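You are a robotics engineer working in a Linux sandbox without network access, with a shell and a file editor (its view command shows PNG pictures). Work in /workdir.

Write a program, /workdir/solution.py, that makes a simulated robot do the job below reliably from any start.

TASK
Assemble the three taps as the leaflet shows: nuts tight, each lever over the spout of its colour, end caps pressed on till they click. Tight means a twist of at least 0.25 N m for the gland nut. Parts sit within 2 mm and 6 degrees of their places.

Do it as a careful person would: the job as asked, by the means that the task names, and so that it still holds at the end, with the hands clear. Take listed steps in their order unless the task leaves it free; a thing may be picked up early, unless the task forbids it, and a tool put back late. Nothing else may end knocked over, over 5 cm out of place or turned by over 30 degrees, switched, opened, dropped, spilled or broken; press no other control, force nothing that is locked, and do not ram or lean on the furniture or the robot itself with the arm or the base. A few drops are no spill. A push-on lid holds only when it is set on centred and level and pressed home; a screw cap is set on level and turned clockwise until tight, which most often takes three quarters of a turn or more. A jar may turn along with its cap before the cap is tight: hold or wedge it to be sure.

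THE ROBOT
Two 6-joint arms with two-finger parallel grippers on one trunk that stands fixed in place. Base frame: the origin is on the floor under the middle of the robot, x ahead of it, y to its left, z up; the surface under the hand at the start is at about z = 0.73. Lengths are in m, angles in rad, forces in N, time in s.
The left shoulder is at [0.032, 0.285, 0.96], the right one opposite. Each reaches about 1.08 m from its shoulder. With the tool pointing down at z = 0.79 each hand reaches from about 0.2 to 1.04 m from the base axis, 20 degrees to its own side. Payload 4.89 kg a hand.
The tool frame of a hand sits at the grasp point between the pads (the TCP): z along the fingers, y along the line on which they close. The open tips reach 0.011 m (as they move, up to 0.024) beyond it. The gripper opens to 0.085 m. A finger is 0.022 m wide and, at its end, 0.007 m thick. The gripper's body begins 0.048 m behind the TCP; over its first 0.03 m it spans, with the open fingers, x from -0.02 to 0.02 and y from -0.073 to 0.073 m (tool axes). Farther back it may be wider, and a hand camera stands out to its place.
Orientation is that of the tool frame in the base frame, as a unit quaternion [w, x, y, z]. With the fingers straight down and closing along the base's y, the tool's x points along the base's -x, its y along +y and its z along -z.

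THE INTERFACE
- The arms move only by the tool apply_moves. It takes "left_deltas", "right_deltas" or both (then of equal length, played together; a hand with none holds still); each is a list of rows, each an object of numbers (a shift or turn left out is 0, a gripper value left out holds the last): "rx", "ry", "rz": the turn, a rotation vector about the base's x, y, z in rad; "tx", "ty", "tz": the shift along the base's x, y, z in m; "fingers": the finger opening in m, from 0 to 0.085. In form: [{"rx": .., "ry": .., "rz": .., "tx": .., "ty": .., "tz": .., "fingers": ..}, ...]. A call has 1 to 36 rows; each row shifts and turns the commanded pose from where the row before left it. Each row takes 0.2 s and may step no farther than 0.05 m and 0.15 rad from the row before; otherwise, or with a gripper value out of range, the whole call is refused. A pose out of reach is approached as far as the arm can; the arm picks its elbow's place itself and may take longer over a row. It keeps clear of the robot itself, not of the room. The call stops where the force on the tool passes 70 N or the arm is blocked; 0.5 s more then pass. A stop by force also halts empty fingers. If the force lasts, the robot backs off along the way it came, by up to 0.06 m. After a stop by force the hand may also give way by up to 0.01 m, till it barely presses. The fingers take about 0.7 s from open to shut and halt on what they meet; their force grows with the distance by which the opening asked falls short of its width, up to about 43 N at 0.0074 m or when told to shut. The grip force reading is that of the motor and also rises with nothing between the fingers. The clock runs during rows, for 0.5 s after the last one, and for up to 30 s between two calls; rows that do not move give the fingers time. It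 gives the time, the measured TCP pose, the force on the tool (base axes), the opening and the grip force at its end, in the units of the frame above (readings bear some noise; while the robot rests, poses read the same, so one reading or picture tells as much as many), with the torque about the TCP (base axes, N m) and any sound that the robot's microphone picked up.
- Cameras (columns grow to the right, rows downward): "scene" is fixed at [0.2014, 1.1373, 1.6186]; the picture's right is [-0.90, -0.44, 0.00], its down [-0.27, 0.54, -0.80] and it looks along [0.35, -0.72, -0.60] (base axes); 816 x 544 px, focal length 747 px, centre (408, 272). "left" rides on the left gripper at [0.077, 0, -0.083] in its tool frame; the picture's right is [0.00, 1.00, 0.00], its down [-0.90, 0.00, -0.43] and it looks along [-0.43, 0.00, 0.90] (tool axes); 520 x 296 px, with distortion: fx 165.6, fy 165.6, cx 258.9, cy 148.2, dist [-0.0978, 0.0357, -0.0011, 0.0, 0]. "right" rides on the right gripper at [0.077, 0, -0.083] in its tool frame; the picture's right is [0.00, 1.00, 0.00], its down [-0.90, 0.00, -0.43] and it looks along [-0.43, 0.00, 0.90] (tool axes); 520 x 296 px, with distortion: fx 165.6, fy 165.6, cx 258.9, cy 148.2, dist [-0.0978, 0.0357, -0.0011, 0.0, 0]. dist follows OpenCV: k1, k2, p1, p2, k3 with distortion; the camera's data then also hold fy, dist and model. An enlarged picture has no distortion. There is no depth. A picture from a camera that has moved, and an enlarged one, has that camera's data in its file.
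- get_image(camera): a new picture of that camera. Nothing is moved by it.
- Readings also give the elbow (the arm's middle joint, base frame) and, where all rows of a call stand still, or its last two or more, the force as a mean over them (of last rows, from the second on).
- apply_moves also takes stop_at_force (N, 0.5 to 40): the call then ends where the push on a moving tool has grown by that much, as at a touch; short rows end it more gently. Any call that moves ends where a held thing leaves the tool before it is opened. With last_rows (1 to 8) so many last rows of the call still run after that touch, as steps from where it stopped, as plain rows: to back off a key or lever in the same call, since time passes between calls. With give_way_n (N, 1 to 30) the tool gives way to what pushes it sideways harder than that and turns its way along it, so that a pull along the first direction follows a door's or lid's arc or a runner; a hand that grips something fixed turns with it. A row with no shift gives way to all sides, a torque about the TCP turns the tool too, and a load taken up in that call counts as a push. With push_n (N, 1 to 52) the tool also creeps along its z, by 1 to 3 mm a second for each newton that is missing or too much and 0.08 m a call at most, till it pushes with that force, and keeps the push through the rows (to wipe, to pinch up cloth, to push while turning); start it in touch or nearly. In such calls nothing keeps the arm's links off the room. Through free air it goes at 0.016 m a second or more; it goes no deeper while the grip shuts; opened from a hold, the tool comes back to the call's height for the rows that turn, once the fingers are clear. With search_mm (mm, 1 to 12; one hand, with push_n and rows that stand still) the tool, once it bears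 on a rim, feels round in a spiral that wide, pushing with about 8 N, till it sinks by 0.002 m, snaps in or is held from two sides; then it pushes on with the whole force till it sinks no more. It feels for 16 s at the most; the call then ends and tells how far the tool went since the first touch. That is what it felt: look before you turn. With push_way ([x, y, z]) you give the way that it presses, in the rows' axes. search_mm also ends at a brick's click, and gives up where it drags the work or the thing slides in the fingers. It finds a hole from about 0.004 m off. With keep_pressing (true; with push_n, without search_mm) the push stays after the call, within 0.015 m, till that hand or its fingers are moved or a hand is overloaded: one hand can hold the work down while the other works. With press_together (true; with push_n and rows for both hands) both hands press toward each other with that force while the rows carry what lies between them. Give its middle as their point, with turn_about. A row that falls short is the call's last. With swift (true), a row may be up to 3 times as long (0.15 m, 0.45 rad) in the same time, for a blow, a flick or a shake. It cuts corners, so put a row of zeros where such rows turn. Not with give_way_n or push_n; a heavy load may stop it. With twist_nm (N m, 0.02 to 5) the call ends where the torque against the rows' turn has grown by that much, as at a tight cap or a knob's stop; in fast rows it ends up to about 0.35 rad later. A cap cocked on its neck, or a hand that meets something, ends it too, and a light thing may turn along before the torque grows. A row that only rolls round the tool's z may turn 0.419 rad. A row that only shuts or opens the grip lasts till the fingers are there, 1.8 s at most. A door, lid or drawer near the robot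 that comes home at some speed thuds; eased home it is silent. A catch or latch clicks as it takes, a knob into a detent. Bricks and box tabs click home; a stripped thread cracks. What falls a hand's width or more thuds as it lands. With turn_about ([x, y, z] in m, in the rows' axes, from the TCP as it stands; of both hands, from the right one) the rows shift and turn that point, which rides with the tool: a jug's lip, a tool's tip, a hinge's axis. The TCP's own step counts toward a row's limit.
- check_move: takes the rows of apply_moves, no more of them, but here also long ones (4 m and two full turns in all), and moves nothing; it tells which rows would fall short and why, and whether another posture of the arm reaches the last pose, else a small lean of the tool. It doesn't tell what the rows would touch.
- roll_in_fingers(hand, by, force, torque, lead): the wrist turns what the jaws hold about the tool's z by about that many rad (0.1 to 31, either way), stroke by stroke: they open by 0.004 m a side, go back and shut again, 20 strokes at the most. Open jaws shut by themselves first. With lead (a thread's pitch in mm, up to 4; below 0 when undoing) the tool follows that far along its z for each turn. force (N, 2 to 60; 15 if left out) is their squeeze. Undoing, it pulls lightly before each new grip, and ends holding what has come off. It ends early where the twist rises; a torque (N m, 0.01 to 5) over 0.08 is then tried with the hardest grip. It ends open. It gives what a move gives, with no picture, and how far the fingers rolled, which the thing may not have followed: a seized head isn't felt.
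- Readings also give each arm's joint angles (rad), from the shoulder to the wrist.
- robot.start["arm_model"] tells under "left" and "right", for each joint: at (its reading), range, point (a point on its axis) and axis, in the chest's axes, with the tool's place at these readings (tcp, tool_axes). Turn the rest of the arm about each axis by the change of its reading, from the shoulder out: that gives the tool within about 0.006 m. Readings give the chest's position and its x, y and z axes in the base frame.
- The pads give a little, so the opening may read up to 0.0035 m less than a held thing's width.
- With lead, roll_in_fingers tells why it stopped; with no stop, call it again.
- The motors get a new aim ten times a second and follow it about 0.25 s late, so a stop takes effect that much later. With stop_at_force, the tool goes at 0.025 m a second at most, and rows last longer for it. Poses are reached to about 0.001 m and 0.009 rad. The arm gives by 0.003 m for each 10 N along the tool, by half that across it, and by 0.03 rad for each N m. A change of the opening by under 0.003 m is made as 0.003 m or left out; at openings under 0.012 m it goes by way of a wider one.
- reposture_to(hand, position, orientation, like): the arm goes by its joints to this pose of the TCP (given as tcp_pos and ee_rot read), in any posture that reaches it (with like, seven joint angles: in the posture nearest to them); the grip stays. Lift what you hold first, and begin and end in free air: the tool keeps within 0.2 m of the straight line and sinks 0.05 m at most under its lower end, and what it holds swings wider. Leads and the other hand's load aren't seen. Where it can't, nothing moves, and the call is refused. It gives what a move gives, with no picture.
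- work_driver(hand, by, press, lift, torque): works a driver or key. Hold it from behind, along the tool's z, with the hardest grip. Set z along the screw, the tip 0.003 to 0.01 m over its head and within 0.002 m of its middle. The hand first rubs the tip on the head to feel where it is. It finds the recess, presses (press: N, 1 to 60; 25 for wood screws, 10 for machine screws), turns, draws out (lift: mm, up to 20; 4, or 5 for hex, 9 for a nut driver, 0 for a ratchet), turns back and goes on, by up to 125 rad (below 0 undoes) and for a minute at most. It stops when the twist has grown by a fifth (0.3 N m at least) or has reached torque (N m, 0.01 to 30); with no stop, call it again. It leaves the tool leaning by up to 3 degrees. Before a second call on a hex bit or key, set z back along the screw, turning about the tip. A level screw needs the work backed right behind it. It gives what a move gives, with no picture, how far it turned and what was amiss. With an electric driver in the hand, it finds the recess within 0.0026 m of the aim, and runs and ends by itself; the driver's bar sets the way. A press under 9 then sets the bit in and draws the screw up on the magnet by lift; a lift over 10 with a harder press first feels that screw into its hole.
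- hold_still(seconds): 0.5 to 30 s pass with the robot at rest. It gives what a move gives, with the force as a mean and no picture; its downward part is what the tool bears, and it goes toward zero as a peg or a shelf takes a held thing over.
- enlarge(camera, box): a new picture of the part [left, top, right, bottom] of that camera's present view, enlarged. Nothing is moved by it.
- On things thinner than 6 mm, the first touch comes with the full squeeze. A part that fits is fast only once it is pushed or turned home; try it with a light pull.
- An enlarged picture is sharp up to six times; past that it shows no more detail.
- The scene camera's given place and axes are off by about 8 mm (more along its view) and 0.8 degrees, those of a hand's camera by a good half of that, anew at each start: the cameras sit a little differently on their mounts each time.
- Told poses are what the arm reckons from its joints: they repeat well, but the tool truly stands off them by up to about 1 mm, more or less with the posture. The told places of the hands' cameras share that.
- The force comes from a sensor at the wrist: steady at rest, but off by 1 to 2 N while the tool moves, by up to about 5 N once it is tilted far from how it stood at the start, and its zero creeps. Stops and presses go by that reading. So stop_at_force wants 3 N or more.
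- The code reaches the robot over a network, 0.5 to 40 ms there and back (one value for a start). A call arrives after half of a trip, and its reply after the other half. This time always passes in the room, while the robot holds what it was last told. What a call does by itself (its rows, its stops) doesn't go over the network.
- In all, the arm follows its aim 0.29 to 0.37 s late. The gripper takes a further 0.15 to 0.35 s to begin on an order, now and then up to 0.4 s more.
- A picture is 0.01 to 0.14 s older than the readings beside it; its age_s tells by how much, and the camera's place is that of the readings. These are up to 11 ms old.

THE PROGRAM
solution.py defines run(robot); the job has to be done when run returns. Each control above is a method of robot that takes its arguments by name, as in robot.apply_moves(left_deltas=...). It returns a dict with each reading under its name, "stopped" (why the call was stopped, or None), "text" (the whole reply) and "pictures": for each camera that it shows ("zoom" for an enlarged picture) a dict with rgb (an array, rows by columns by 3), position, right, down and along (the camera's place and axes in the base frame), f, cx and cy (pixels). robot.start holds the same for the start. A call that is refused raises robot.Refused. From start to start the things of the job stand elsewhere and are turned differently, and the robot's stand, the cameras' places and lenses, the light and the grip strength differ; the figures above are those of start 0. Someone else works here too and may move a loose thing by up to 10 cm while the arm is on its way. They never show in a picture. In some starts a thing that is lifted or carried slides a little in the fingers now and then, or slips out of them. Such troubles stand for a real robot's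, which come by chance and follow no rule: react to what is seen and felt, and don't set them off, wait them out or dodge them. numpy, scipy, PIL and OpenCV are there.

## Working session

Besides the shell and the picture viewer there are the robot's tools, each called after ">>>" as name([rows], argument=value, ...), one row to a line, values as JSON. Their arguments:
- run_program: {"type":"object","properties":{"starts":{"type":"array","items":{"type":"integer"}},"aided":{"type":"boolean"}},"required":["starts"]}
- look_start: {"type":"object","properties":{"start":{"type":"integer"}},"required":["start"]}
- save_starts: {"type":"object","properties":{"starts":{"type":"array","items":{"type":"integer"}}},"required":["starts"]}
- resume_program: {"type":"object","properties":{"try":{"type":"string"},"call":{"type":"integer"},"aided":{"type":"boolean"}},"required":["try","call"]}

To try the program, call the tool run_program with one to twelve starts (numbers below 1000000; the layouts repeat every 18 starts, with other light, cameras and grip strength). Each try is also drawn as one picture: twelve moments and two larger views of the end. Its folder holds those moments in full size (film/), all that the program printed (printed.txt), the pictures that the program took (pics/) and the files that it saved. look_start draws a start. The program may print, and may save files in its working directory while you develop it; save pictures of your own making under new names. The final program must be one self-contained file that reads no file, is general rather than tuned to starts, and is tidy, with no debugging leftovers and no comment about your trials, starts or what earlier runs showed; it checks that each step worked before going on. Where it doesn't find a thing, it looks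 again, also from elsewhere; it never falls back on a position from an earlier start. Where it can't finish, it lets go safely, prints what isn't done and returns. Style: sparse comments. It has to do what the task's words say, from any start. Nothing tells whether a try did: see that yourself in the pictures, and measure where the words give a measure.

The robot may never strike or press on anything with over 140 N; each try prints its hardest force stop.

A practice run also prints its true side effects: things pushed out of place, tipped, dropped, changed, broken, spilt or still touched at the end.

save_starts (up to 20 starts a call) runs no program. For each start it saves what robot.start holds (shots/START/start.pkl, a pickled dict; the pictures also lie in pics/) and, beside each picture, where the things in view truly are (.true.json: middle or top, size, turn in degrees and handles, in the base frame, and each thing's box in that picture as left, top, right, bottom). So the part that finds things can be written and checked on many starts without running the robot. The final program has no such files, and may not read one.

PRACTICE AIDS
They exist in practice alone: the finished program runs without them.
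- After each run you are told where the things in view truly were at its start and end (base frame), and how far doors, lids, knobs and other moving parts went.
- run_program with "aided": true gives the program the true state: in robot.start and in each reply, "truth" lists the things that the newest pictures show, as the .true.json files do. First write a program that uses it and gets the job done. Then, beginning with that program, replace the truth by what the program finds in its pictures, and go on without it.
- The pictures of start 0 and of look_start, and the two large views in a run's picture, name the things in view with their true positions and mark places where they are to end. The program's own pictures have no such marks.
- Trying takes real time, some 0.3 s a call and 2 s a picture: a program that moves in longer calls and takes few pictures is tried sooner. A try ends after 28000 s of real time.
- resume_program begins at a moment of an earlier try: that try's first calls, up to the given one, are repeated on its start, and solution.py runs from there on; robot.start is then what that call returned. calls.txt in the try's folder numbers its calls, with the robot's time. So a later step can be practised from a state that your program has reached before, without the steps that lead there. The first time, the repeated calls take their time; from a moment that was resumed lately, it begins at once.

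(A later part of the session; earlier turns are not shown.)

>>> run_program(starts=[254,257,241,243,246,249,240,255,256,242,245,251])

```text
start 254: the program ran to its end; ended at 1267 s after 547 calls; force stops 0; side effects: none; picture: runs/032_start254/film.png
truly, at the start (base frame, m): tap bar middle [0.64, 0.301, 0.782], turned 92.0 degrees; tap cartridge middle [0.773, 0.455, 0.774], turned 67.0 degrees; sealing ring middle [0.702, 0.556, 0.742], turned 28.0 degrees; chrome collar middle [0.81, 0.131, 0.743], turned 177.0 degrees; white lever middle [0.718, 0.013, 0.745], turned -46.0 degrees; tap cartridge middle [0.785, 0.798, 0.774], turned -66.0 degrees; sealing ring middle [0.734, 0.785, 0.742], turned 151.0 degrees; chrome collar middle [0.828, -0.089, 0.743], turned -21.0 degrees; orange lever middle [0.682, -0.086, 0.745], turned 21.0 degrees; tap cartridge middle [0.707, 0.712, 0.774], turned -113.0 degrees; sealing ring middle [0.649, 0.591, 0.742], turned 59.0 degrees; chrome collar middle [0.608, -0.041, 0.743], turned -88.0 degrees; blue lever middle [0.803, 0.373, 0.745], turned 11.0 degrees; gland nut middle [0.537, 0.799, 0.748], turned -123.0 degrees; end cap middle [0.481, 0.396, 0.743], turned -136.0 degrees; gland nut middle [0.501, 0.533, 0.748], turned 122.0 degrees
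truly, at the end (base frame, m): tap bar middle [0.64, 0.301, 0.782], turned 92.0 degrees; tap cartridge middle [0.625, 0.3, 0.836], turned 88.0 degrees; sealing ring middle [0.626, 0.3, 0.83], turned 10.0 degrees; chrome collar middle [0.625, 0.3, 0.843], turned -166.0 degrees; white lever middle [0.647, 0.205, 0.857], turned 92.0 degrees; tap cartridge middle [0.622, 0.395, 0.836], turned -88.0 degrees; sealing ring middle [0.622, 0.395, 0.83], turned 121.0 degrees; chrome collar middle [0.621, 0.395, 0.843], turned 10.0 degrees; orange lever middle [0.644, 0.3, 0.857], turned 89.0 degrees; tap cartridge middle [0.629, 0.205, 0.836], turned -89.0 degrees; sealing ring middle [0.628, 0.205, 0.83], turned 11.0 degrees; chrome collar middle [0.628, 0.205, 0.843], turned -71.0 degrees; blue lever middle [0.641, 0.396, 0.857], turned 92.0 degrees; gland nut middle [0.622, 0.395, 0.828], turned 159.0 degrees; end cap middle [0.629, 0.205, 0.87], turned -163.0 degrees; gland nut middle [0.629, 0.205, 0.828], turned 25.0 degrees

start 257: the program ran to its end; ended at 1643 s after 723 calls; force stops 0; side effects: none; picture: runs/032_start257/film.png
truly, at the start (base frame, m): tap bar middle [0.825, 0.14, 0.782], turned -90.0 degrees; tap cartridge middle [0.807, 0.339, 0.774], turned 59.0 degrees; sealing ring middle [0.945, 0.124, 0.742], turned -66.0 degrees; chrome collar middle [0.938, -0.043, 0.743], turned -128.0 degrees; white lever middle [0.844, -0.157, 0.745], turned -5.0 degrees; tap cartridge middle [0.892, 0.477, 0.774], turned -86.0 degrees; sealing ring middle [0.914, 0.593, 0.742], turned -20.0 degrees; chrome collar middle [0.896, -0.323, 0.743], turned -152.0 degrees; orange lever middle [0.784, -0.226, 0.745], turned 167.0 degrees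; tap cartridge middle [0.748, 0.494, 0.774], turned -91.0 degrees; sealing ring middle [0.908, 0.534, 0.742], turned 166.0 degrees; chrome collar middle [0.973, -0.176, 0.743], turned -25.0 degrees; blue lever middle [0.876, -0.077, 0.745], turned 9.0 degrees; gland nut middle [0.711, 0.305, 0.748], turned 119.0 degrees; end cap middle [0.695, -0.075, 0.743], turned -90.0 degrees; gland nut middle [0.638, 0.352, 0.748], turned 63.0 degrees
truly, at the end (base frame, m): tap bar middle [0.825, 0.141, 0.782], turned -90.0 degrees; tap cartridge middle [0.84, 0.141, 0.836], turned 89.0 degrees; chrome collar middle [0.84, 0.235, 0.844], turned -90.0 degrees; white lever middle [0.821, 0.236, 0.857], turned -92.0 degrees; sealing ring middle [0.841, 0.141, 0.83], turned -66.0 degrees; chrome collar middle [0.84, 0.046, 0.843], turned 171.0 degrees; orange lever middle [0.821, 0.142, 0.857], turned -91.0 degrees; tap cartridge middle [0.841, 0.235, 0.836], turned -91.0 degrees; sealing ring middle [0.841, 0.235, 0.83], turned 150.0 degrees; chrome collar middle [0.84, 0.141, 0.844], turned -23.0 degrees; blue lever middle [0.821, 0.046, 0.857], turned -90.0 degrees; gland nut middle [0.84, 0.046, 0.828], turned 36.0 degrees; end cap middle [0.841, 0.235, 0.87], turned -45.0 degrees; gland nut middle [0.84, 0.236, 0.828], turned 97.0 degrees; end cap middle [0.84, 0.141, 0.87], turned -75.0 degrees; gland nut middle [0.84, 0.141, 0.828], turned -117.0 degrees

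start 241: the program ran to its end; ended at 1555 s after 663 calls; force stops 0; side effects: none; picture: runs/032_start241/film.png
truly, at the start (base frame, m): tap bar middle [0.819, 0.177, 0.782], turned -92.0 degrees; tap cartridge middle [0.864, 0.368, 0.774], turned -3.0 degrees; sealing ring middle [0.947, 0.37, 0.742], turned -93.0 degrees; chrome collar middle [0.939, 0.173, 0.743], turned -141.0 degrees; white lever middle [0.76, -0.108, 0.745], turned -147.0 degrees; tap cartridge middle [0.77, 0.452, 0.774], turned -47.0 degrees; sealing ring middle [0.818, 0.646, 0.739], turned -15.0 degrees; chrome collar middle [0.835, -0.109, 0.743], turned 117.0 degrees; orange lever middle [0.76, -0.27, 0.745], turned -44.0 degrees; tap cartridge middle [0.958, 0.495, 0.774], turned -59.0 degrees; sealing ring middle [0.855, 0.549, 0.742], turned -7.0 degrees; chrome collar middle [0.87, -0.237, 0.743], turned 25.0 degrees; blue lever middle [0.929, 0.013, 0.745], turned 38.0 degrees; gland nut middle [0.7, 0.176, 0.748], turned -13.0 degrees; end cap middle [0.683, -0.035, 0.743], turned -92.0 degrees; gland nut middle [0.673, 0.44, 0.748], turned 166.0 degrees
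truly, at the end (base frame, m): tap bar middle [0.819, 0.177, 0.782], turned -92.0 degrees; tap cartridge middle [0.834, 0.177, 0.836], turned -92.0 degrees; sealing ring middle [0.832, 0.082, 0.83], turned -122.0 degrees; chrome collar middle [0.836, 0.272, 0.843], turned -97.0 degrees; white lever middle [0.817, 0.274, 0.857], turned -95.0 degrees; sealing ring middle [0.837, 0.272, 0.83], turned -110.0 degrees; chrome collar middle [0.833, 0.177, 0.843], turned 140.0 degrees; orange lever middle [0.814, 0.178, 0.857], turned -92.0 degrees; chrome collar middle [0.831, 0.082, 0.843], turned 31.0 degrees; blue lever middle [0.812, 0.083, 0.857], turned -92.0 degrees; gland nut middle [0.831, 0.081, 0.828], turned -93.0 degrees; end cap middle [0.837, 0.272, 0.87], turned -48.0 degrees; gland nut middle [0.837, 0.271, 0.828], turned 105.0 degrees; end cap middle [0.834, 0.177, 0.87], turned -134.0 degrees; gland nut middle [0.834, 0.176, 0.828], turned 5.0 degrees; end cap middle [0.831, 0.082, 0.87], turned 10.0 degrees

start 243: the program ran to its end; ended at 1255 s after 584 calls; force stops 0; side effects: none; picture: runs/032_start243/film.png
truly, at the start (base frame, m): tap bar middle [0.658, 0.361, 0.782], turned 82.0 degrees; tap cartridge middle [0.811, 0.322, 0.774], turned 92.0 degrees; sealing ring middle [0.772, 0.458, 0.742], turned 126.0 degrees; chrome collar middle [0.805, 0.025, 0.743], turned -90.0 degrees; white lever middle [0.724, -0.054, 0.745], turned -41.0 degrees; tap cartridge middle [0.778, 0.693, 0.774], turned 79.0 degrees; sealing ring middle [0.649, 0.641, 0.742], turned -34.0 degrees; chrome collar middle [0.821, -0.069, 0.743], turned -128.0 degrees; orange lever middle [0.652, -0.227, 0.743], turned 43.0 degrees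; tap cartridge middle [0.949, 0.562, 0.742], turned -97.0 degrees; sealing ring middle [0.796, 0.63, 0.742], turned -86.0 degrees; chrome collar middle [0.868, 0.086, 0.743], turned -92.0 degrees; blue lever middle [0.721, 0.026, 0.745], turned -55.0 degrees; gland nut middle [0.513, 0.524, 0.745], turned 3.0 degrees; end cap middle [0.635, 0.11, 0.743], turned -167.0 degrees; gland nut middle [0.519, 0.609, 0.746], turned -48.0 degrees
truly, at the end (base frame, m): tap bar middle [0.658, 0.361, 0.782], turned 82.0 degrees; tap cartridge middle [0.63, 0.269, 0.836], turned 79.0 degrees; sealing ring middle [0.644, 0.363, 0.83], turned 81.0 degrees; chrome collar middle [0.63, 0.269, 0.843], turned -68.0 degrees; white lever middle [0.65, 0.265, 0.857], turned 78.0 degrees; tap cartridge middle [0.643, 0.363, 0.836], turned 82.0 degrees; sealing ring middle [0.631, 0.27, 0.83], turned -59.0 degrees; chrome collar middle [0.656, 0.457, 0.843], turned -91.0 degrees; orange lever middle [0.663, 0.36, 0.857], turned 81.0 degrees; sealing ring middle [0.656, 0.457, 0.83], turned -112.0 degrees; chrome collar middle [0.643, 0.363, 0.843], turned -68.0 degrees; blue lever middle [0.676, 0.455, 0.857], turned 82.0 degrees; gland nut middle [0.643, 0.363, 0.828], turned -63.0 degrees; end cap middle [0.63, 0.269, 0.87], turned -145.0 degrees; gland nut middle [0.656, 0.457, 0.828], turned -108.0 degrees; end cap middle [0.643, 0.363, 0.87], turned -65.0 degrees

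start 246: the program ran to its end; ended at 1451 s after 646 calls; force stops 0; side effects: none; picture: runs/032_start246/film.png
truly, at the start (base frame, m): tap bar middle [0.72, 0.165, 0.782], turned -90.0 degrees; tap cartridge middle [0.818, 0.264, 0.774], turned 130.0 degrees; sealing ring middle [0.829, 0.36, 0.742], turned -105.0 degrees; chrome collar middle [0.854, 0.088, 0.743], turned 156.0 degrees; white lever middle [0.709, -0.139, 0.745], turned -74.0 degrees; tap cartridge middle [0.954, 0.507, 0.742], turned 101.0 degrees; sealing ring middle [0.706, 0.4, 0.742], turned -127.0 degrees; chrome collar middle [0.713, -0.299, 0.742], turned 82.0 degrees; orange lever middle [0.635, -0.227, 0.745], turned -167.0 degrees; tap cartridge middle [0.793, 0.472, 0.774], turned 67.0 degrees; sealing ring middle [0.871, 0.306, 0.742], turned -31.0 degrees; chrome collar middle [0.837, -0.279, 0.743], turned 162.0 degrees; blue lever middle [0.848, 0.005, 0.745], turned -58.0 degrees; gland nut middle [0.57, 0.358, 0.748], turned -162.0 degrees; end cap middle [0.623, -0.006, 0.743], turned 75.0 degrees; gland nut middle [0.567, 0.291, 0.748], turned 179.0 degrees
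truly, at the end (base frame, m): tap bar middle [0.72, 0.164, 0.782], turned -90.0 degrees; tap cartridge middle [0.735, 0.163, 0.836], turned 87.0 degrees; sealing ring middle [0.734, 0.164, 0.83], turned -125.0 degrees; chrome collar middle [0.734, 0.258, 0.843], turned -158.0 degrees; white lever middle [0.716, 0.26, 0.857], turned -94.0 degrees; chrome collar middle [0.735, 0.068, 0.843], turned 44.0 degrees; orange lever middle [0.715, 0.165, 0.857], turned -93.0 degrees; sealing ring middle [0.735, 0.069, 0.83], turned -36.0 degrees; chrome collar middle [0.735, 0.163, 0.843], turned -167.0 degrees; blue lever middle [0.716, 0.069, 0.857], turned -89.0 degrees; gland nut middle [0.735, 0.164, 0.828], turned 159.0 degrees; end cap middle [0.735, 0.259, 0.87], turned 146.0 degrees; gland nut middle [0.735, 0.069, 0.828], turned 100.0 degrees; end cap middle [0.735, 0.163, 0.87], turned -117.0 degrees; gland nut middle [0.735, 0.259, 0.828], turned -111.0 degrees; end cap middle [0.735, 0.069, 0.87], turned -156.0 degrees

start 249: the program ran to its end; ended at 1337 s after 622 calls; force stops 0; side effects: none; picture: runs/032_start249/film.png
truly, at the start (base frame, m): tap bar middle [0.672, 0.238, 0.782], turned 165.0 degrees; tap cartridge middle [0.775, 0.486, 0.774], turned -1.0 degrees; sealing ring middle [0.686, 0.418, 0.742], turned 167.0 degrees; chrome collar middle [0.82, 0.084, 0.743], turned 83.0 degrees; white lever middle [0.729, -0.08, 0.745], turned -86.0 degrees; tap cartridge middle [0.842, 0.631, 0.774], turned 65.0 degrees; sealing ring middle [0.77, 0.692, 0.742], turned -109.0 degrees; chrome collar middle [0.767, -0.169, 0.742], turned 71.0 degrees; orange lever middle [0.638, -0.127, 0.745], turned 63.0 degrees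; tap cartridge middle [0.847, 0.714, 0.774], turned 132.0 degrees; sealing ring middle [0.72, 0.76, 0.741], turned -124.0 degrees; chrome collar middle [0.841, -0.077, 0.743], turned 99.0 degrees; blue lever middle [0.72, 0.088, 0.745], turned -35.0 degrees; gland nut middle [0.606, 0.577, 0.748], turned 15.0 degrees; end cap middle [0.619, 0.113, 0.743], turned 166.0 degrees; gland nut middle [0.633, 0.652, 0.748], turned 69.0 degrees
truly, at the end (base frame, m): tap bar middle [0.672, 0.239, 0.782], turned 165.0 degrees; tap cartridge middle [0.76, 0.201, 0.836], turned -16.0 degrees; sealing ring middle [0.761, 0.201, 0.83], turned 149.0 degrees; chrome collar middle [0.76, 0.201, 0.843], turned 99.0 degrees; white lever middle [0.766, 0.219, 0.857], turned 164.0 degrees; tap cartridge middle [0.668, 0.224, 0.836], turned -16.0 degrees; sealing ring middle [0.669, 0.224, 0.83], turned -158.0 degrees; chrome collar middle [0.577, 0.248, 0.843], turned 35.0 degrees; orange lever middle [0.674, 0.243, 0.857], turned 164.0 degrees; tap cartridge middle [0.576, 0.248, 0.836], turned 162.0 degrees; sealing ring middle [0.576, 0.248, 0.83], turned 130.0 degrees; chrome collar middle [0.669, 0.225, 0.843], turned 114.0 degrees; blue lever middle [0.582, 0.266, 0.857], turned 163.0 degrees; gland nut middle [0.668, 0.224, 0.828], turned -83.0 degrees; end cap middle [0.76, 0.201, 0.87], turned 177.0 degrees; gland nut middle [0.576, 0.248, 0.828], turned -32.0 degrees

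start 240: the program ran to its end; ended at 1744 s after 784 calls; force stops 0; side effects: none; picture: runs/032_start240/film.png
truly, at the start (base frame, m): tap bar middle [0.849, 0.084, 0.782], turned -3.0 degrees; tap cartridge middle [0.823, 0.355, 0.774], turned -17.0 degrees; sealing ring middle [0.978, 0.402, 0.742], turned -148.0 degrees; chrome collar middle [0.937, -0.021, 0.743], turned -91.0 degrees; white lever middle [0.796, -0.116, 0.745], turned -125.0 degrees; tap cartridge middle [1.007, 0.578, 0.774], turned 88.0 degrees; sealing ring middle [0.861, 0.632, 0.742], turned -145.0 degrees; chrome collar middle [0.873, -0.088, 0.743], turned -100.0 degrees; orange lever middle [0.918, -0.229, 0.745], turned -4.0 degrees; tap cartridge middle [0.918, 0.533, 0.774], turned 27.0 degrees; sealing ring middle [0.866, 0.546, 0.742], turned 76.0 degrees; chrome collar middle [1.014, -0.081, 0.743], turned -111.0 degrees; blue lever middle [0.904, 0.215, 0.745], turned 170.0 degrees; gland nut middle [0.766, 0.287, 0.748], turned 65.0 degrees; end cap middle [0.688, 0.198, 0.743], turned 173.0 degrees; gland nut middle [0.713, 0.476, 0.748], turned -48.0 degrees
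truly, at the end (base frame, m): tap bar middle [0.79, 0.107, 0.781], turned 0.0 degrees; chrome collar middle [0.789, 0.123, 0.842], turned -93.0 degrees; white lever middle [0.695, 0.103, 0.855], turned 1.0 degrees; tap cartridge middle [0.884, 0.123, 0.835], turned 0.0 degrees; sealing ring middle [0.79, 0.123, 0.829], turned 168.0 degrees; chrome collar middle [0.695, 0.122, 0.842], turned -88.0 degrees; orange lever middle [0.79, 0.103, 0.856], turned -1.0 degrees; tap cartridge middle [0.789, 0.123, 0.835], turned -1.0 degrees; sealing ring middle [0.695, 0.122, 0.828], turned 44.0 degrees; chrome collar middle [0.884, 0.124, 0.843], turned -85.0 degrees; blue lever middle [0.884, 0.104, 0.857], turned -1.0 degrees; gland nut middle [0.885, 0.123, 0.827], turned -1.0 degrees; end cap middle [0.695, 0.122, 0.868], turned -127.0 degrees; gland nut middle [0.695, 0.121, 0.826], turned -116.0 degrees; end cap middle [0.789, 0.123, 0.869], turned -13.0 degrees; gland nut middle [0.79, 0.122, 0.827], turned 71.0 degrees

start 255: the program ran to its end; ended at 1401 s after 646 calls; force stops 0; side effects: none; picture: runs/032_start255/film.png
truly, at the start (base frame, m): tap bar middle [0.725, 0.19, 0.782], turned -90.0 degrees; tap cartridge middle [0.846, 0.389, 0.774], turned -114.0 degrees; sealing ring middle [0.852, 0.295, 0.742], turned -88.0 degrees; chrome collar middle [0.827, -0.006, 0.743], turned -14.0 degrees; white lever middle [0.701, -0.105, 0.745], turned -90.0 degrees; tap cartridge middle [0.84, 0.456, 0.774], turned -147.0 degrees; sealing ring middle [0.749, 0.412, 0.742], turned -20.0 degrees; chrome collar middle [0.717, -0.269, 0.743], turned 1.0 degrees; orange lever middle [0.741, -0.197, 0.745], turned -30.0 degrees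; tap cartridge middle [0.783, 0.728, 0.742], turned -15.0 degrees; sealing ring middle [0.687, 0.589, 0.742], turned -147.0 degrees; chrome collar middle [0.808, -0.263, 0.743], turned 140.0 degrees; blue lever middle [0.851, 0.184, 0.745], turned 124.0 degrees; gland nut middle [0.506, 0.086, 0.74], turned -142.0 degrees; end cap middle [0.628, 0.007, 0.743], turned 93.0 degrees; gland nut middle [0.512, 0.31, 0.745], turned 16.0 degrees
truly, at the end (base frame, m): tap bar middle [0.725, 0.19, 0.782], turned -90.0 degrees; tap cartridge middle [0.739, 0.286, 0.836], turned -91.0 degrees; sealing ring middle [0.74, 0.094, 0.83], turned -92.0 degrees; chrome collar middle [0.739, 0.285, 0.844], turned 0.0 degrees; white lever middle [0.72, 0.286, 0.857], turned -91.0 degrees; sealing ring middle [0.74, 0.19, 0.83], turned -94.0 degrees; chrome collar middle [0.739, 0.19, 0.843], turned 36.0 degrees; orange lever middle [0.72, 0.191, 0.857], turned -92.0 degrees; tap cartridge middle [0.74, 0.095, 0.836], turned -92.0 degrees; sealing ring middle [0.74, 0.285, 0.83], turned -163.0 degrees; chrome collar middle [0.739, 0.095, 0.843], turned 175.0 degrees; blue lever middle [0.72, 0.095, 0.857], turned -92.0 degrees; gland nut middle [0.74, 0.19, 0.828], turned -178.0 degrees; end cap middle [0.739, 0.286, 0.87], turned 136.0 degrees; gland nut middle [0.74, 0.095, 0.828], turned -79.0 degrees; end cap middle [0.74, 0.095, 0.87], turned -43.0 degrees

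start 256: the program ran to its end; ended at 1473 s after 660 calls; force stops 0; side effects: none; picture: runs/032_start256/film.png
truly, at the start (base frame, m): tap bar middle [0.725, 0.245, 0.782], turned -89.0 degrees; tap cartridge middle [0.82, 0.45, 0.774], turned -86.0 degrees; sealing ring middle [0.739, 0.454, 0.742], turned 122.0 degrees; chrome collar middle [0.846, 0.037, 0.743], turned -175.0 degrees; white lever middle [0.726, -0.049, 0.745], turned -92.0 degrees; tap cartridge middle [0.871, 0.56, 0.774], turned -9.0 degrees; sealing ring middle [0.655, 0.634, 0.742], turned -37.0 degrees; chrome collar middle [0.876, -0.135, 0.743], turned 87.0 degrees; orange lever middle [0.733, -0.219, 0.744], turned -102.0 degrees; tap cartridge middle [0.872, 0.467, 0.774], turned -168.0 degrees; sealing ring middle [0.792, 0.573, 0.742], turned 43.0 degrees; chrome collar middle [0.75, -0.111, 0.743], turned 37.0 degrees; blue lever middle [0.681, 0.034, 0.745], turned -88.0 degrees; gland nut middle [0.517, 0.357, 0.746], turned 31.0 degrees; end cap middle [0.601, 0.027, 0.743], turned -89.0 degrees; gland nut middle [0.589, 0.399, 0.748], turned 140.0 degrees
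truly, at the end (base frame, m): tap bar middle [0.725, 0.245, 0.782], turned -89.0 degrees; sealing ring middle [0.741, 0.245, 0.83], turned 169.0 degrees; chrome collar middle [0.738, 0.34, 0.844], turned -147.0 degrees; white lever middle [0.72, 0.34, 0.857], turned -90.0 degrees; tap cartridge middle [0.742, 0.15, 0.836], turned -90.0 degrees; sealing ring middle [0.738, 0.34, 0.83], turned -54.0 degrees; chrome collar middle [0.743, 0.149, 0.843], turned 98.0 degrees; orange lever middle [0.722, 0.245, 0.857], turned -89.0 degrees; sealing ring middle [0.742, 0.15, 0.83], turned -3.0 degrees; chrome collar middle [0.74, 0.244, 0.844], turned 54.0 degrees; blue lever middle [0.723, 0.149, 0.857], turned -90.0 degrees; gland nut middle [0.74, 0.245, 0.828], turned 3.0 degrees; end cap middle [0.739, 0.34, 0.87], turned -43.0 degrees; gland nut middle [0.738, 0.34, 0.828], turned 160.0 degrees; end cap middle [0.741, 0.245, 0.87], turned -73.0 degrees; gland nut middle [0.743, 0.15, 0.828], turned 117.0 degrees

start 242: the program ran to its end; ended at 1443 s after 643 calls; force stops 0; side effects: none; picture: runs/032_start242/film.png
truly, at the start (base frame, m): tap bar middle [0.777, 0.189, 0.782], turned -91.0 degrees; tap cartridge middle [0.894, 0.247, 0.774], turned 152.0 degrees; sealing ring middle [0.824, 0.407, 0.742], turned -158.0 degrees; chrome collar middle [0.879, 0.032, 0.743], turned 118.0 degrees; white lever middle [0.771, -0.094, 0.745], turned -158.0 degrees; tap cartridge middle [0.927, 0.496, 0.774], turned -177.0 degrees; sealing ring middle [0.918, 0.299, 0.742], turned 51.0 degrees; chrome collar middle [0.911, 0.112, 0.743], turned 53.0 degrees; orange lever middle [0.895, -0.231, 0.745], turned 100.0 degrees; tap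 cartridge middle [0.734, 0.459, 0.774], turned -127.0 degrees; sealing ring middle [0.799, 0.594, 0.742], turned 49.0 degrees; chrome collar middle [0.752, -0.281, 0.741], turned 25.0 degrees; blue lever middle [0.799, -0.022, 0.745], turned -105.0 degrees; gland nut middle [0.627, 0.112, 0.748], turned 13.0 degrees; end cap middle [0.674, 0.055, 0.743], turned -15.0 degrees; gland nut middle [0.615, 0.286, 0.748], turned -77.0 degrees
truly, at the end (base frame, m): tap bar middle [0.777, 0.189, 0.782], turned -91.0 degrees; tap cartridge middle [0.792, 0.189, 0.836], turned 87.0 degrees; chrome collar middle [0.793, 0.284, 0.843], turned 117.0 degrees; white lever middle [0.775, 0.284, 0.857], turned -93.0 degrees; sealing ring middle [0.791, 0.095, 0.83], turned 31.0 degrees; chrome collar middle [0.792, 0.189, 0.843], turned 66.0 degrees; orange lever middle [0.773, 0.19, 0.857], turned -93.0 degrees; tap cartridge middle [0.794, 0.284, 0.836], turned -93.0 degrees; sealing ring middle [0.794, 0.284, 0.83], turned 25.0 degrees; chrome collar middle [0.79, 0.094, 0.843], turned -11.0 degrees; blue lever middle [0.771, 0.095, 0.857], turned -93.0 degrees; gland nut middle [0.79, 0.094, 0.828], turned -53.0 degrees; end cap middle [0.794, 0.284, 0.87], turned -14.0 degrees; gland nut middle [0.794, 0.284, 0.828], turned -131.0 degrees; end cap middle [0.792, 0.189, 0.87], turned -77.0 degrees; gland nut middle [0.792, 0.189, 0.828], turned 6.0 degrees

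start 245: the program ran to its end; ended at 1663 s after 719 calls; force stops 0; side effects: none; picture: runs/032_start245/film.png
truly, at the start (base frame, m): tap bar middle [0.82, 0.289, 0.782], turned 4.0 degrees; tap cartridge middle [0.94, 0.405, 0.774], turned -90.0 degrees; sealing ring middle [0.847, 0.121, 0.742], turned 57.0 degrees; chrome collar middle [0.999, -0.03, 0.743], turned -84.0 degrees; white lever middle [0.851, -0.105, 0.745], turned -90.0 degrees; tap cartridge middle [0.984, 0.419, 0.774], turned 45.0 degrees; sealing ring middle [0.992, 0.491, 0.742], turned -116.0 degrees; chrome collar middle [0.82, -0.234, 0.743], turned -87.0 degrees; orange lever middle [0.937, -0.225, 0.745], turned 59.0 degrees; tap cartridge middle [0.873, 0.421, 0.774], turned 135.0 degrees; sealing ring middle [1.034, 0.442, 0.74], turned -84.0 degrees; chrome collar middle [0.983, -0.14, 0.743], turned 168.0 degrees; blue lever middle [0.851, -0.002, 0.745], turned 147.0 degrees; gland nut middle [0.69, 0.411, 0.748], turned 110.0 degrees; end cap middle [0.77, 0.096, 0.743], turned -79.0 degrees; gland nut middle [0.759, 0.58, 0.748], turned -93.0 degrees
truly, at the end (base frame, m): tap bar middle [0.82, 0.289, 0.782], turned 4.0 degrees; tap cartridge middle [0.819, 0.305, 0.836], turned -177.0 degrees; chrome collar middle [0.819, 0.305, 0.843], turned -40.0 degrees; white lever middle [0.725, 0.279, 0.857], turned 1.0 degrees; tap cartridge middle [0.914, 0.311, 0.836], turned 1.0 degrees; chrome collar middle [0.724, 0.298, 0.843], turned -22.0 degrees; orange lever middle [0.82, 0.286, 0.857], turned 3.0 degrees; tap cartridge middle [0.724, 0.298, 0.836], turned -179.0 degrees; chrome collar middle [0.914, 0.311, 0.843], turned -142.0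 degrees; blue lever middle [0.914, 0.292, 0.857], turned 0.0 degrees; gland nut middle [0.724, 0.298, 0.828], turned 72.0 degrees; end cap middle [0.724, 0.298, 0.87], turned -58.0 degrees; gland nut middle [0.914, 0.311, 0.828], turned -158.0 degrees; end cap middle [0.819, 0.305, 0.87], turned -41.0 degrees; gland nut middle [0.819, 0.304, 0.828], turned -49.0 degrees; end cap middle [0.914, 0.311, 0.87], turned -107.0 degrees

start 251: the program ran to its end; ended at 1843 s after 834 calls; force stops 0; side effects: none; picture: runs/032_start251/film.png
truly, at the start (base frame, m): tap bar middle [0.799, 0.192, 0.782], turned -95.0 degrees; tap cartridge middle [0.907, 0.219, 0.774], turned -139.0 degrees; sealing ring middle [0.913, 0.281, 0.742], turned 23.0 degrees; chrome collar middle [0.914, 0.092, 0.743], turned -67.0 degrees; white lever middle [0.756, -0.085, 0.745], turned -49.0 degrees; tap cartridge middle [0.826, 0.651, 0.774], turned 44.0 degrees; sealing ring middle [0.773, 0.422, 0.742], turned -92.0 degrees; chrome collar middle [0.768, -0.273, 0.742], turned 12.0 degrees; orange lever middle [0.884, -0.238, 0.745], turned -49.0 degrees; tap cartridge middle [0.862, 0.584, 0.774], turned -122.0 degrees; sealing ring middle [0.965, 0.352, 0.742], turned 13.0 degrees; chrome collar middle [0.91, -0.119, 0.743], turned -91.0 degrees; blue lever middle [0.758, -0.02, 0.745], turned -95.0 degrees; gland nut middle [0.683, 0.383, 0.748], turned 14.0 degrees; end cap middle [0.683, 0.062, 0.743], turned -13.0 degrees; gland nut middle [0.618, 0.442, 0.747], turned -79.0 degrees
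truly, at the end (base frame, m): tap bar middle [0.8, 0.192, 0.782], turned -95.0 degrees; tap cartridge middle [0.814, 0.191, 0.836], turned -95.0 degrees; chrome collar middle [0.822, 0.286, 0.843], turned -26.0 degrees; white lever middle [0.803, 0.288, 0.857], turned -96.0 degrees; tap cartridge middle [0.807, 0.096, 0.836], turned 83.0 degrees; sealing ring middle [0.821, 0.285, 0.83], turned -99.0 degrees; chrome collar middle [0.807, 0.097, 0.843], turned -28.0 degrees; orange lever middle [0.795, 0.193, 0.857], turned -96.0 degrees; tap cartridge middle [0.822, 0.285, 0.836], turned -96.0 degrees; sealing ring middle [0.807, 0.096, 0.83], turned -24.0 degrees; chrome collar middle [0.814, 0.191, 0.843], turned -44.0 degrees; blue lever middle [0.788, 0.099, 0.857], turned -97.0 degrees; gland nut middle [0.822, 0.286, 0.828], turned -55.0 degrees; end cap middle [0.822, 0.285, 0.87], turned -4.0 degrees; gland nut middle [0.807, 0.096, 0.828], turned -175.0 degrees; end cap middle [0.807, 0.096, 0.87], turned -169.0 degrees
```

```bash
cd /workdir && for d in runs/032_*; do echo "$d: $(cat $d/printed.txt | tr '\n' ' ' | cut -c1-100) $(grep FINISH $d/trace.txt)"; grep "TROUBLE\|DRAG\|slid bar\|SURVEY" $d/trace.txt | cut -c1-130; done; cat dev/brief.py | head -30
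```

```text
runs/032_start240:    1738 FINISH [6, 6, 6] real 2448 cpu 282
     0 SURVEY 0
   253 slid bar [-65.7  24.1  -0. ] [790.9 121.9 825.9]
   385 TROUBLE Trouble('the cartridge is not in the hand as it was') 
   497 TROUBLE Missing('the sealing ring is not where it was', array([0.9, 0.6, 0.7])) 
runs/032_start241:    1549 FINISH [6, 6, 6] real 2234 cpu 219
     0 SURVEY 0
   342 TROUBLE Trouble('the sealing ring has slid in the fingers') 
runs/032_start242:    1436 FINISH [6, 6, 6] real 2090 cpu 191
     0 SURVEY 0
   370 TROUBLE Missing('the sealing ring is not where it was', array([0.8, 0.4, 0.7])) 
runs/032_start243:    1251 FINISH [6, 6, 6] real 1821 cpu 147
     0 SURVEY 0
  1027 TROUBLE Trouble('that lever has another colour') 
runs/032_start245:    1656 FINISH [6, 6, 6] real 2421 cpu 293
     0 SURVEY 0
  1087 TROUBLE Missing('the collar is not where it was', array([ 1. , -0. ,  0.7])) 
runs/032_start246:    1445 FINISH [6, 6, 6] real 2172 cpu 208
     0 SURVEY 0
   460 TROUBLE Missing('the sealing ring was missed', array([0.9, 0.3, 0.7])) 
runs/032_start249:    1332 FINISH [6, 6, 6] real 1943 cpu 159
     0 SURVEY 0
runs/032_start251:    1837 FINISH [6, 6, 6] real 2484 cpu 325
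     0 SURVEY 0
   214 TROUBLE Trouble('the cartridge is not in the hand as it was') 
   447 TROUBLE Missing('the sealing ring was missed', array([0.9, 0.3, 0.7])) 
   476 TROUBLE Missing('the sealing ring was missed', array([0.9, 0.3, 0.7])) 
   552 TROUBLE Missing('the sealing ring was missed', array([1. , 0.4, 0.7])) 
  1164 TROUBLE Trouble('the collar is not in the hand as it was') 
  1559 TROUBLE Trouble('the left arm was stopped: stopped in row 9 (left hand): the held thing left the tool; the commanded pose i
  1646 TROUBLE Missing('the end cap is not where it was', array([ 0.6, -0. ,  0.7])) 
  1717 TROUBLE Missing('the end cap is caught', array([0.7, 0.1, 0.8])) 
runs/032_start254:    1263 FINISH [6, 6, 6] real 1904 cpu 166
     0 SURVEY 0
   289 TROUBLE Trouble('the left arm was stopped: stopped in row 12 (left hand): the held thing left the tool; the commanded pose 
runs/032_start255:    1395 FINISH [6, 6, 6] real 2069 cpu 210
     0 SURVEY 0
   418 TROUBLE Trouble('the sealing ring is not in the hand as it was') 
runs/032_start256:    1467 FINISH [6, 6, 6] real 2183 cpu 272
     0 SURVEY 0
   730 TROUBLE Missing('no further gland nut is to be seen') 
   733 SURVEY 1
runs/032_start257:    1636 FINISH [6, 6, 6] real 2316 cpu 271
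     0 SURVEY 0
  1066 TROUBLE Missing('the collar is not where it was', array([0.7, 0. , 0.7])) 
import sys,re,glob
# brief.py RUN [pattern]: the notable lines of each start
pat=sys.argv[2] if len(sys.argv)>2 else r'TROUBLE|FAIL|SEARCH|SURVEY [1-9]|unloaded|FINISH|slid bar|set down|perched|Traceback|Error|left the|thud|crack'
for d in sorted(glob.glob(f'/workdir/runs/{sys.argv[1]}*/trace.txt')):
    print('==',d.split('/')[-2]); cur=''
    for l in open(d):
        if 'MOUNT' in l: cur=' '.join(l.split('real')[0].split()[2:])
        if re.search(pat,l): print(' '.join(l.split())[:190],'<'+cur+'>')
```

```bash
cd /workdir && grep -n "lever" runs/032_start243/trace.txt | cut -c1-170 | head -24; echo; awk '$1>=425 && $1<=590' runs/032_start251/trace.txt | grep -v "^ *[0-9]*      " | cut -c1-190
```

```text
7:    90      lever [730.9  35.5 743.9] tilt0 yaw-56 s1.09 w-0.33 sh1.48
8:    90      lever [ 659.2 -220.3  740.5] tilt9 yaw44 s1.07 w0.53 sh1.43
9:    90      lever [733.2 -45.5 744.1] tilt1 yaw-41 s0.96 w0.07 sh2.18
27:   145      lever [722.7  26.5 743.3] tilt0 yaw-55 s1.14 w-0.07 sh1.71
28:   145      lever [ 654.8 -227.8  740.5] tilt9 yaw44 s1.08 w0.53 sh1.42
29:   145      lever [726.7 -53.  743.3] tilt1 yaw-40 s1.01 w0.07 sh2.23
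238:  1019 MOUNT lever 0  real 1572 cpu 133
239:  1027   measured lever [722.1  26.6 742.7] tilt0 yaw-55 s1.08 w-0.52 sh1.81 [0.88, 0.81] moved 0.5 
240:  1027 TROUBLE Trouble('that lever has another colour') 
241:  1027 MOUNT lever 0  real 1578 cpu 133
242:  1032   measured lever [725.9 -52.9 743.5] tilt0 yaw-40 s1.15 w0.05 sh2.47 [0.9, 0.9] moved 0.8 
256:  1062 MOUNT lever 1  real 1615 cpu 136
257:  1068   measured lever [ 653.4 -226.3  742.6] tilt13 yaw43 s1.06 w0.54 sh1.42 [0.87, 0.79] moved 2.3 
270:  1101 MOUNT lever 2  real 1654 cpu 138
271:  1109   measured lever [722.   26.4 742.4] tilt0 yaw-55 s1.08 w-0.50 sh1.78 [0.88, 0.81] moved 0.2 

   429     {'push_n': 8, 'search_mm': 3} foot [-2.  -0.6  0.1] F [1.4 0.7 1.1] o 27.9 g 15 ['the left tool went since the first touch: [-0.0029, -0.001, -0.0049]', 'stopped in row 5 (left ha
   430     {'push_n': 8} foot [-1.8 -0.5 -0.1] F [-0.4  0.9  8.1] o 27.9 g 16 
   432     {'fingers': 0.0415} foot [-1.9 -0.5  0. ] F [0.5 0.5 0.5] o 41.6 g 0 
   434   seated 1 off [ 0.8 -0.5  0. ] rot [0.2 0.2 0. ] s0.97 through 0.18
   434 MOUNT sealing ring 1  real 1044 cpu 145
   439   measured sealing ring [913.2 279.7 742.1] tilt0 yaw0 s0.90 w-0.03 sh0.42 [0.82, 0.51] moved 0.6 
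   439   pick left facing -45 pitch 0 open 42 cost 0.06
   444     {'stop_at_force': 5} tcp [912.8 279.5 764. ] F [-0.2  0.8  0.3] o 41.6 g 0 
   445     {'fingers': 0.025} tcp [912.8 279.5 763.9] F [0.  0.2 0.5] o 22.4 g 21 
   446     {'fingers': 0.0415} z 738.0 F [-0.1  0.4  0.4] o 41.6 g 0 
   447 TROUBLE Missing('the sealing ring was missed', array([0.9, 0.3, 0.7])) 
   447 SEARCH [913.2 279.7 742.1] 0
   454 parts: 17 mat [778.7 192.5] [350.8 919. ] leaflet [-190.  280.]
   454 MOUNT sealing ring 1  real 1091 cpu 157
   468   measured sealing ring [912.1 279.2 742.2] tilt0 yaw-0 s1.12 w-0.02 sh0.46 [0.82, 0.84] moved 0.8 
   468   pick left facing 45 pitch 0 open 42 cost 0.09
   473     {'stop_at_force': 5} tcp [911.7 278.9 763.1] F [0.4 0.6 0.5] o 41.2 g 0 
   474     {'fingers': 0.025} tcp [911.5 278.8 763.7] F [-0.1  0.2  0.5] o 22.0 g 20 
   475     {'fingers': 0.0415} z 736.9 F [-0.1  0.6  0.4] o 42.0 g 0 
   476 TROUBLE Missing('the sealing ring was missed', array([0.9, 0.3, 0.7])) 
   476 SEARCH [912.1 279.2 742.2] 1
   484 parts: 17 mat [778.7 192.5] [350.8 919. ] leaflet [-190.  280.]
   484 MOUNT sealing ring 1  real 1127 cpu 172
   502   measured sealing ring [912.5 278.3 742.5] tilt0 yaw-0 s1.11 w0.02 sh0.49 [0.81, 0.83] moved 0.3 
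   502   pick left facing 30 pitch 0 open 42 cost 0.07
   506     {'stop_at_force': 5} tcp [913.1 278.  764.1] F [0.2 0.7 0.6] o 41.2 g 0 
   508     {'fingers': 0.025} tcp [913.1 278.  764.3] F [0.2 0.8 0.7] o 26.0 g 5 
   509     {'stop_at_force': 12} z 750.5 F [-0.3  1.2 -0.4] o 26.0 g 5 
   511   held [-0.6 -1.3 26. ] d [-0.9 -1.3  0.1] tilt 0.4 score 0.74
   511   low [912.3 278.  797.2] short 131
   515   tap True off [0.4 0.  0. ] rot [ 0.   0.  -0.3] score 0.73
   515   held [-0.7 -1.3 26.2] d [-0.1  0.   0.1] tilt 0.5 score 0.72
   524     {'stop_at_force': 5.0} foot [ 1.1 -0.3 22.8] F [ 0.3  0.9 -0.3] o 28.9 g 16 ['stopped in row 12 (left hand): touch']
   526     {'push_n': 8} foot [ 0.8 -0.1 17.4] F [-0.5  1.7  6.7] o 28.9 g 16 
   527     {'push_n': 8} foot [ 0.6  0.  17. ] F [1.1 2.4 6. ] o 28.9 g 15 
   534     {'push_n': 8, 'search_mm': 3} foot [-0.5 -0.4 -0.5] F [0.  1.  0.9] o 28.9 g 15 ['the left tool went since the first touch: [-0.001, 0.0, -0.0173]', 'stopped in row 5 (left hand):
   535     {'push_n': 8} foot [ 0.  -0.7 -0.8] F [-1.9  1.1  8.3] o 28.9 g 16 
   537     {'fingers': 0.0415} foot [-0.  -0.6 -0.6] F [-0.6  1.   0.6] o 42.0 g 0 
   539   seated 1 off [0.4 0.  0.6] rot [-0.1  0.3  0. ] s0.99 through 0.21
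   539 MOUNT sealing ring 2  real 1170 cpu 173
   544   measured sealing ring [965.7 350.9 741.3] tilt0 yaw0 s0.99 w-0.05 sh0.19 [0.74, 0.73] moved 0.8 
   544   pick left facing -15 pitch 0 open 42 cost 0.02
   548     {'stop_at_force': 5} tcp [965.6 350.6 763.3] F [-0.3  1.1  0.6] o 42.0 g 0 
   550     {'fingers': 0.025} tcp [965.4 350.8 763.7] F [-0.7  0.9  3.1] o 21.3 g 18 
   551     {'fingers': 0.0415} z 736.5 F [-0.1  0.9  0.4] o 41.6 g 0 
   552 TROUBLE Missing('the sealing ring was missed', array([1. , 0.4, 0.7])) 
   552 SEARCH [965.7 350.9 741.3] 0
   559 parts: 16 mat [778.7 192.5] [350.8 919. ] leaflet [-190.  280.]
   559 MOUNT sealing ring 2  real 1197 cpu 185
   572   measured sealing ring [965.1 350.  742.3] tilt0 yaw0 s1.09 w-0.03 sh0.31 [0.86, 0.76] moved 0.8 
   572   pick left facing 0 pitch 0 open 42 cost 0.01
   577     {'stop_at_force': 5} tcp [965.  350.1 763.3] F [0.  1.  0.3] o 42.0 g 0 
   579     {'fingers': 0.025} tcp [965.  350.  763.2] F [0.3 0.8 0.7] o 27.6 g 2 ['stopped in row 1 (left hand): the held thing left the tool; the commanded pose is now the measured one']
   580     {'fingers': 0.025} tcp [965.  350.  763.6] F [0.5 0.8 1.3] o 26.0 g 4 
   582     {'stop_at_force': 12} z 749.8 F [0.  1.  0.1] o 26.0 g 5 
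   583   held [-0.3 -1.3 25.8] d [-0.3 -1.3  0.4] tilt 0.5 score 0.67
   586   low [918.4 274.5 802.6] short 210
```

```bash
cd /workdir && awk '$1>=1535 && $1<=1800' runs/032_start251/trace.txt | grep -v "^ *[0-9]*      " | cut -c1-190; echo; awk '$1>=440 && $1<=490' runs/032_start246/trace.txt | grep -v "^ *[0-9]*      " | cut -c1-190
```

```text
  1535     {'fingers': 0.0324} foot [ 0.3 -0.1 36.5] F [ 0.2  0.4 -0.4] o 32.5 g 0 
  1538     {'fingers': 0.0325} tcp [815.  191.2 904.3] F [-0.2  1.  -0.1] o 32.5 g 0 
  1539   seated 1 off [-0.  0.  0.] rot [-0.6  0.  -0. ] s0.92 through -0.01
  1539 MOUNT end cap 2  real 2215 cpu 261
  1545   measured end cap [636.4 -94.7 743.5] tilt0 yaw0 s0.85 w-0.17 sh1.49 [0.83, 0.7] moved 1.1 
  1545   pick left facing -45 pitch 0 open 32 cost 0.01
  1549     {'stop_at_force': 5} tcp [636.5 -94.6 765. ] F [-0.3  0.4  0.2] o 32.5 g 0 
  1550     {'fingers': 0.0} tcp [636.4 -94.5 764.9] F [-0.2  0.3  0.5] o 18.4 g 32 
  1552     {'stop_at_force': 12} z 749.5 F [-0.5  0.8 -0.6] o 18.4 g 32 
  1553   held [ 1.  -1.3 26.6] d [ 1.2 -1.3 -0.2] tilt 0.5 score 0.72
  1556   low [718.2  -4.8 804.1] short 135
  1559     move z 916.2 F [-0.1  0.4  0.2] o 0.0 g 23 ['heard: thud', 'stopped in row 9 (left hand): the held thing left the tool; the commanded pose is now the measured one']
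  1559 TROUBLE Trouble('the left arm was stopped: stopped in row 9 (left hand): the held thing left the tool; the commanded pose is now the measured one') 
  1560     {'seconds': 1} z 916.0 F [-0.1  0.2  0.3] o 0.0 g 23 
  1562     {'fingers': 0.0324} z 916.0 F [-0.3  0.2  0.2] o 32.9 g 0 
  1563   unloaded [744.3  25.2 942.6]
  1566   seated FAIL 2 off [ 1.5 -0.6  2.8] rot [ 0.4  0.5 -0. ] s0.13 through -9.00
  1566 SEARCH [744.3  25.2 942.6] 0
  1574 parts: 2 mat [778.7 192.5] [350.8 919. ] leaflet [-190.  280.]
  1574 MOUNT end cap 2  real 2251 cpu 270
  1592   measured end cap [735.6 -19.8 743.7] tilt180 yaw0 s0.87 w-0.17 sh1.65 [0.79, 0.78] moved 0.3 
  1614   measured end cap [734.6 -19.2 743.7] tilt180 yaw1 s0.86 w0.05 sh1.37 [0.78, 0.77] moved 1.2 
  1614   pick right facing -45 pitch -126 open 32 cost 2.43
  1622     {'stop_at_force': 5} tcp [746. -30. 762.] F [ 0.4 -1.2  0.5] o 32.9 g 0 
  1624     {'fingers': 0.0} tcp [746.1 -30.1 762. ] F [ 0.7 -1.2  0.6] o 18.8 g 32 
  1625     {'stop_at_force': 12} z 760.7 F [ 0.2 -1.8 -1. ] o 18.8 g 32 
  1627   held [-3.1 -1.2 23.9] d [-2.  -1.2  3.5] tilt 142.9 score 0.88
  1633   held [-3.  -1.3 24.1] d [ 0.1 -0.   0.2] tilt 142.9 score 0.72
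  1637     {'stop_at_force': 4} z 746.1 F [-0.8 -2.   0.7] o 18.8 g 32 ['stopped in row 5 (right hand): touch']
  1638     {'fingers': 0.0324} z 746.1 F [-0.4 -1.7 -0.7] o 32.9 g 0 
  1639   set down right end cap [635.8  -2.1 747.8] tilt107 yaw-65 s1.00 w-0.00 sh0.93
  1646   measured end cap [639.1  -6.1 747.7] tilt86 yaw56 s0.85 w-0.03 sh0.80 [0.77, 0.76] moved 5.4 FAIL
  1646 TROUBLE Missing('the end cap is not where it was', array([ 0.6, -0. ,  0.7])) 
  1646 SEARCH [635.8  -2.1 747.8] 1
  1666 parts: 2 mat [778.7 192.5] [350.8 919. ] leaflet [-190.  280.]
  1666 MOUNT end cap 2  real 2333 cpu 292
  1694   measured end cap [740.8 100.6 758.3] tilt180 yaw0 s0.69 w0.08 sh1.27 [0.66, 0.58] moved 18.3 
  1694   pick right facing 30 pitch 135 open 32 cost 3.20
  1712     {'stop_at_force': 5} tcp [727.   91.5 775.5] F [-0.4 -2.3 -1.9] o 32.9 g 0 
  1713     {'fingers': 0.0} tcp [726.8  91.9 775.7] F [-1.7  0.5 -1.7] o 21.7 g 32 
  1714     {'stop_at_force': 12} z 763.7 F [-0.6 -1.6 -2.4] o 21.3 g 32 ['stopped in row 4 (right hand): touch']
  1716     {'fingers': 0.0324} z 763.8 F [-0.7 -1.6 -2.1] o 32.9 g 0 
  1717 TROUBLE Missing('the end cap is caught', array([0.7, 0.1, 0.8])) 
  1717 SEARCH [740.8 100.6 758.3] 2
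  1736 parts: 3 mat [778.7 192.5] [350.8 919. ] leaflet [-190.  280.]
  1736 MOUNT end cap 2  real 2396 cpu 314
  1767   measured end cap [639.7  -6.8 748.1] tilt88 yaw109 s0.77 w0.03 sh2.75 [0.67, 0.72] moved 8.8 
  1767   pick right facing 113 pitch -36 open 32 cost 0.89
  1776     {'stop_at_force': 5} tcp [632.5   8.9 762.8] F [-1.   0.8 -3. ] o 32.9 g 0 
  1777     {'fingers': 0.0} tcp [632.5   8.9 762.7] F [-0.9  1.  -2.5] o 18.8 g 32 
  1779     {'stop_at_force': 12} z 759.6 F [-0.8  0.9 -3.8] o 18.8 g 32 
  1780   held [ 0.3 -1.4 28. ] d [-1.7 -1.4  1. ] tilt 31.3 score 0.60
  1785   held [ 0.5 -1.2 27.8] d [ 0.2  0.2 -0.2] tilt 31.6 score 0.70
  1788     {'stop_at_force': 4} z 740.2 F [ 0.4 -1.4 -0.6] o 18.8 g 32 ['stopped in row 5 (right hand): touch']
  1790     {'fingers': 0.0324} z 740.1 F [ 0.3 -1.5 -1.5] o 32.9 g 0 
  1791   set down right end cap [636.5  -6.2 742.9] tilt0 yaw36 s1.00 w-0.05 sh0.86

   441     {'push_n': 8} foot [-0.3  0.6 -0.1] F [-1.3  0.1  8.2] o 28.0 g 16 
   443     {'fingers': 0.0415} foot [-0.3  0.6 -0.1] F [ 0.5 -0.6 -0.3] o 41.6 g 0 
   444   seated 1 off [-0.2 -1.   0.4] rot [ 0.2 -0.2  0. ] s0.89 through 0.13
   444 MOUNT sealing ring 2  real 1018 cpu 132
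   450   measured sealing ring [868.2 305.5 743.5] tilt0 yaw0 s1.02 w0.02 sh0.34 [0.84, 0.67] moved 1.2 
   450   pick left facing 0 pitch 0 open 42 cost 0.01
   455     {'stop_at_force': 5} tcp [867.6 305.5 764. ] F [ 0.2  0.  -1. ] o 41.6 g 0 
   457     {'fingers': 0.025} tcp [867.4 305.4 763.9] F [ 0.3 -0.2 -0.7] o 22.4 g 0 
   458     {'fingers': 0.0415} z 739.3 F [ 0.2 -0.4 -0.3] o 41.6 g 0 
   460 TROUBLE Missing('the sealing ring was missed', array([0.9, 0.3, 0.7])) 
   460 SEARCH [868.2 305.5 743.5] 0
   467 parts: 14 mat [698.2 164.5] [349.5 916.8] leaflet [-280.  190.]
   467 MOUNT sealing ring 2  real 1066 cpu 143
   481   measured sealing ring [868.5 304.9 742.1] tilt0 yaw-0 s0.71 w-0.05 sh0.19 [0.54, 0.51] moved 0.2 
   481   pick left facing -30 pitch 0 open 42 cost 0.04
   486     {'stop_at_force': 5} tcp [868.3 305.1 762.9] F [ 0.1  0.1 -0.6] o 42.0 g 0 
   487     {'fingers': 0.025} tcp [868.4 304.8 763.4] F [-0.6 -0.7  0.9] o 25.9 g 3 
   489     {'stop_at_force': 12} z 749.6 F [ 0.2 -0.5 -0.8] o 25.9 g 3 
   490   held [ 1.  -0.6 24.8] d [ 0.9 -0.6 -0.6] tilt 0.6 score 0.58
   490   low [868.5 305.1 796.1] short 271
```

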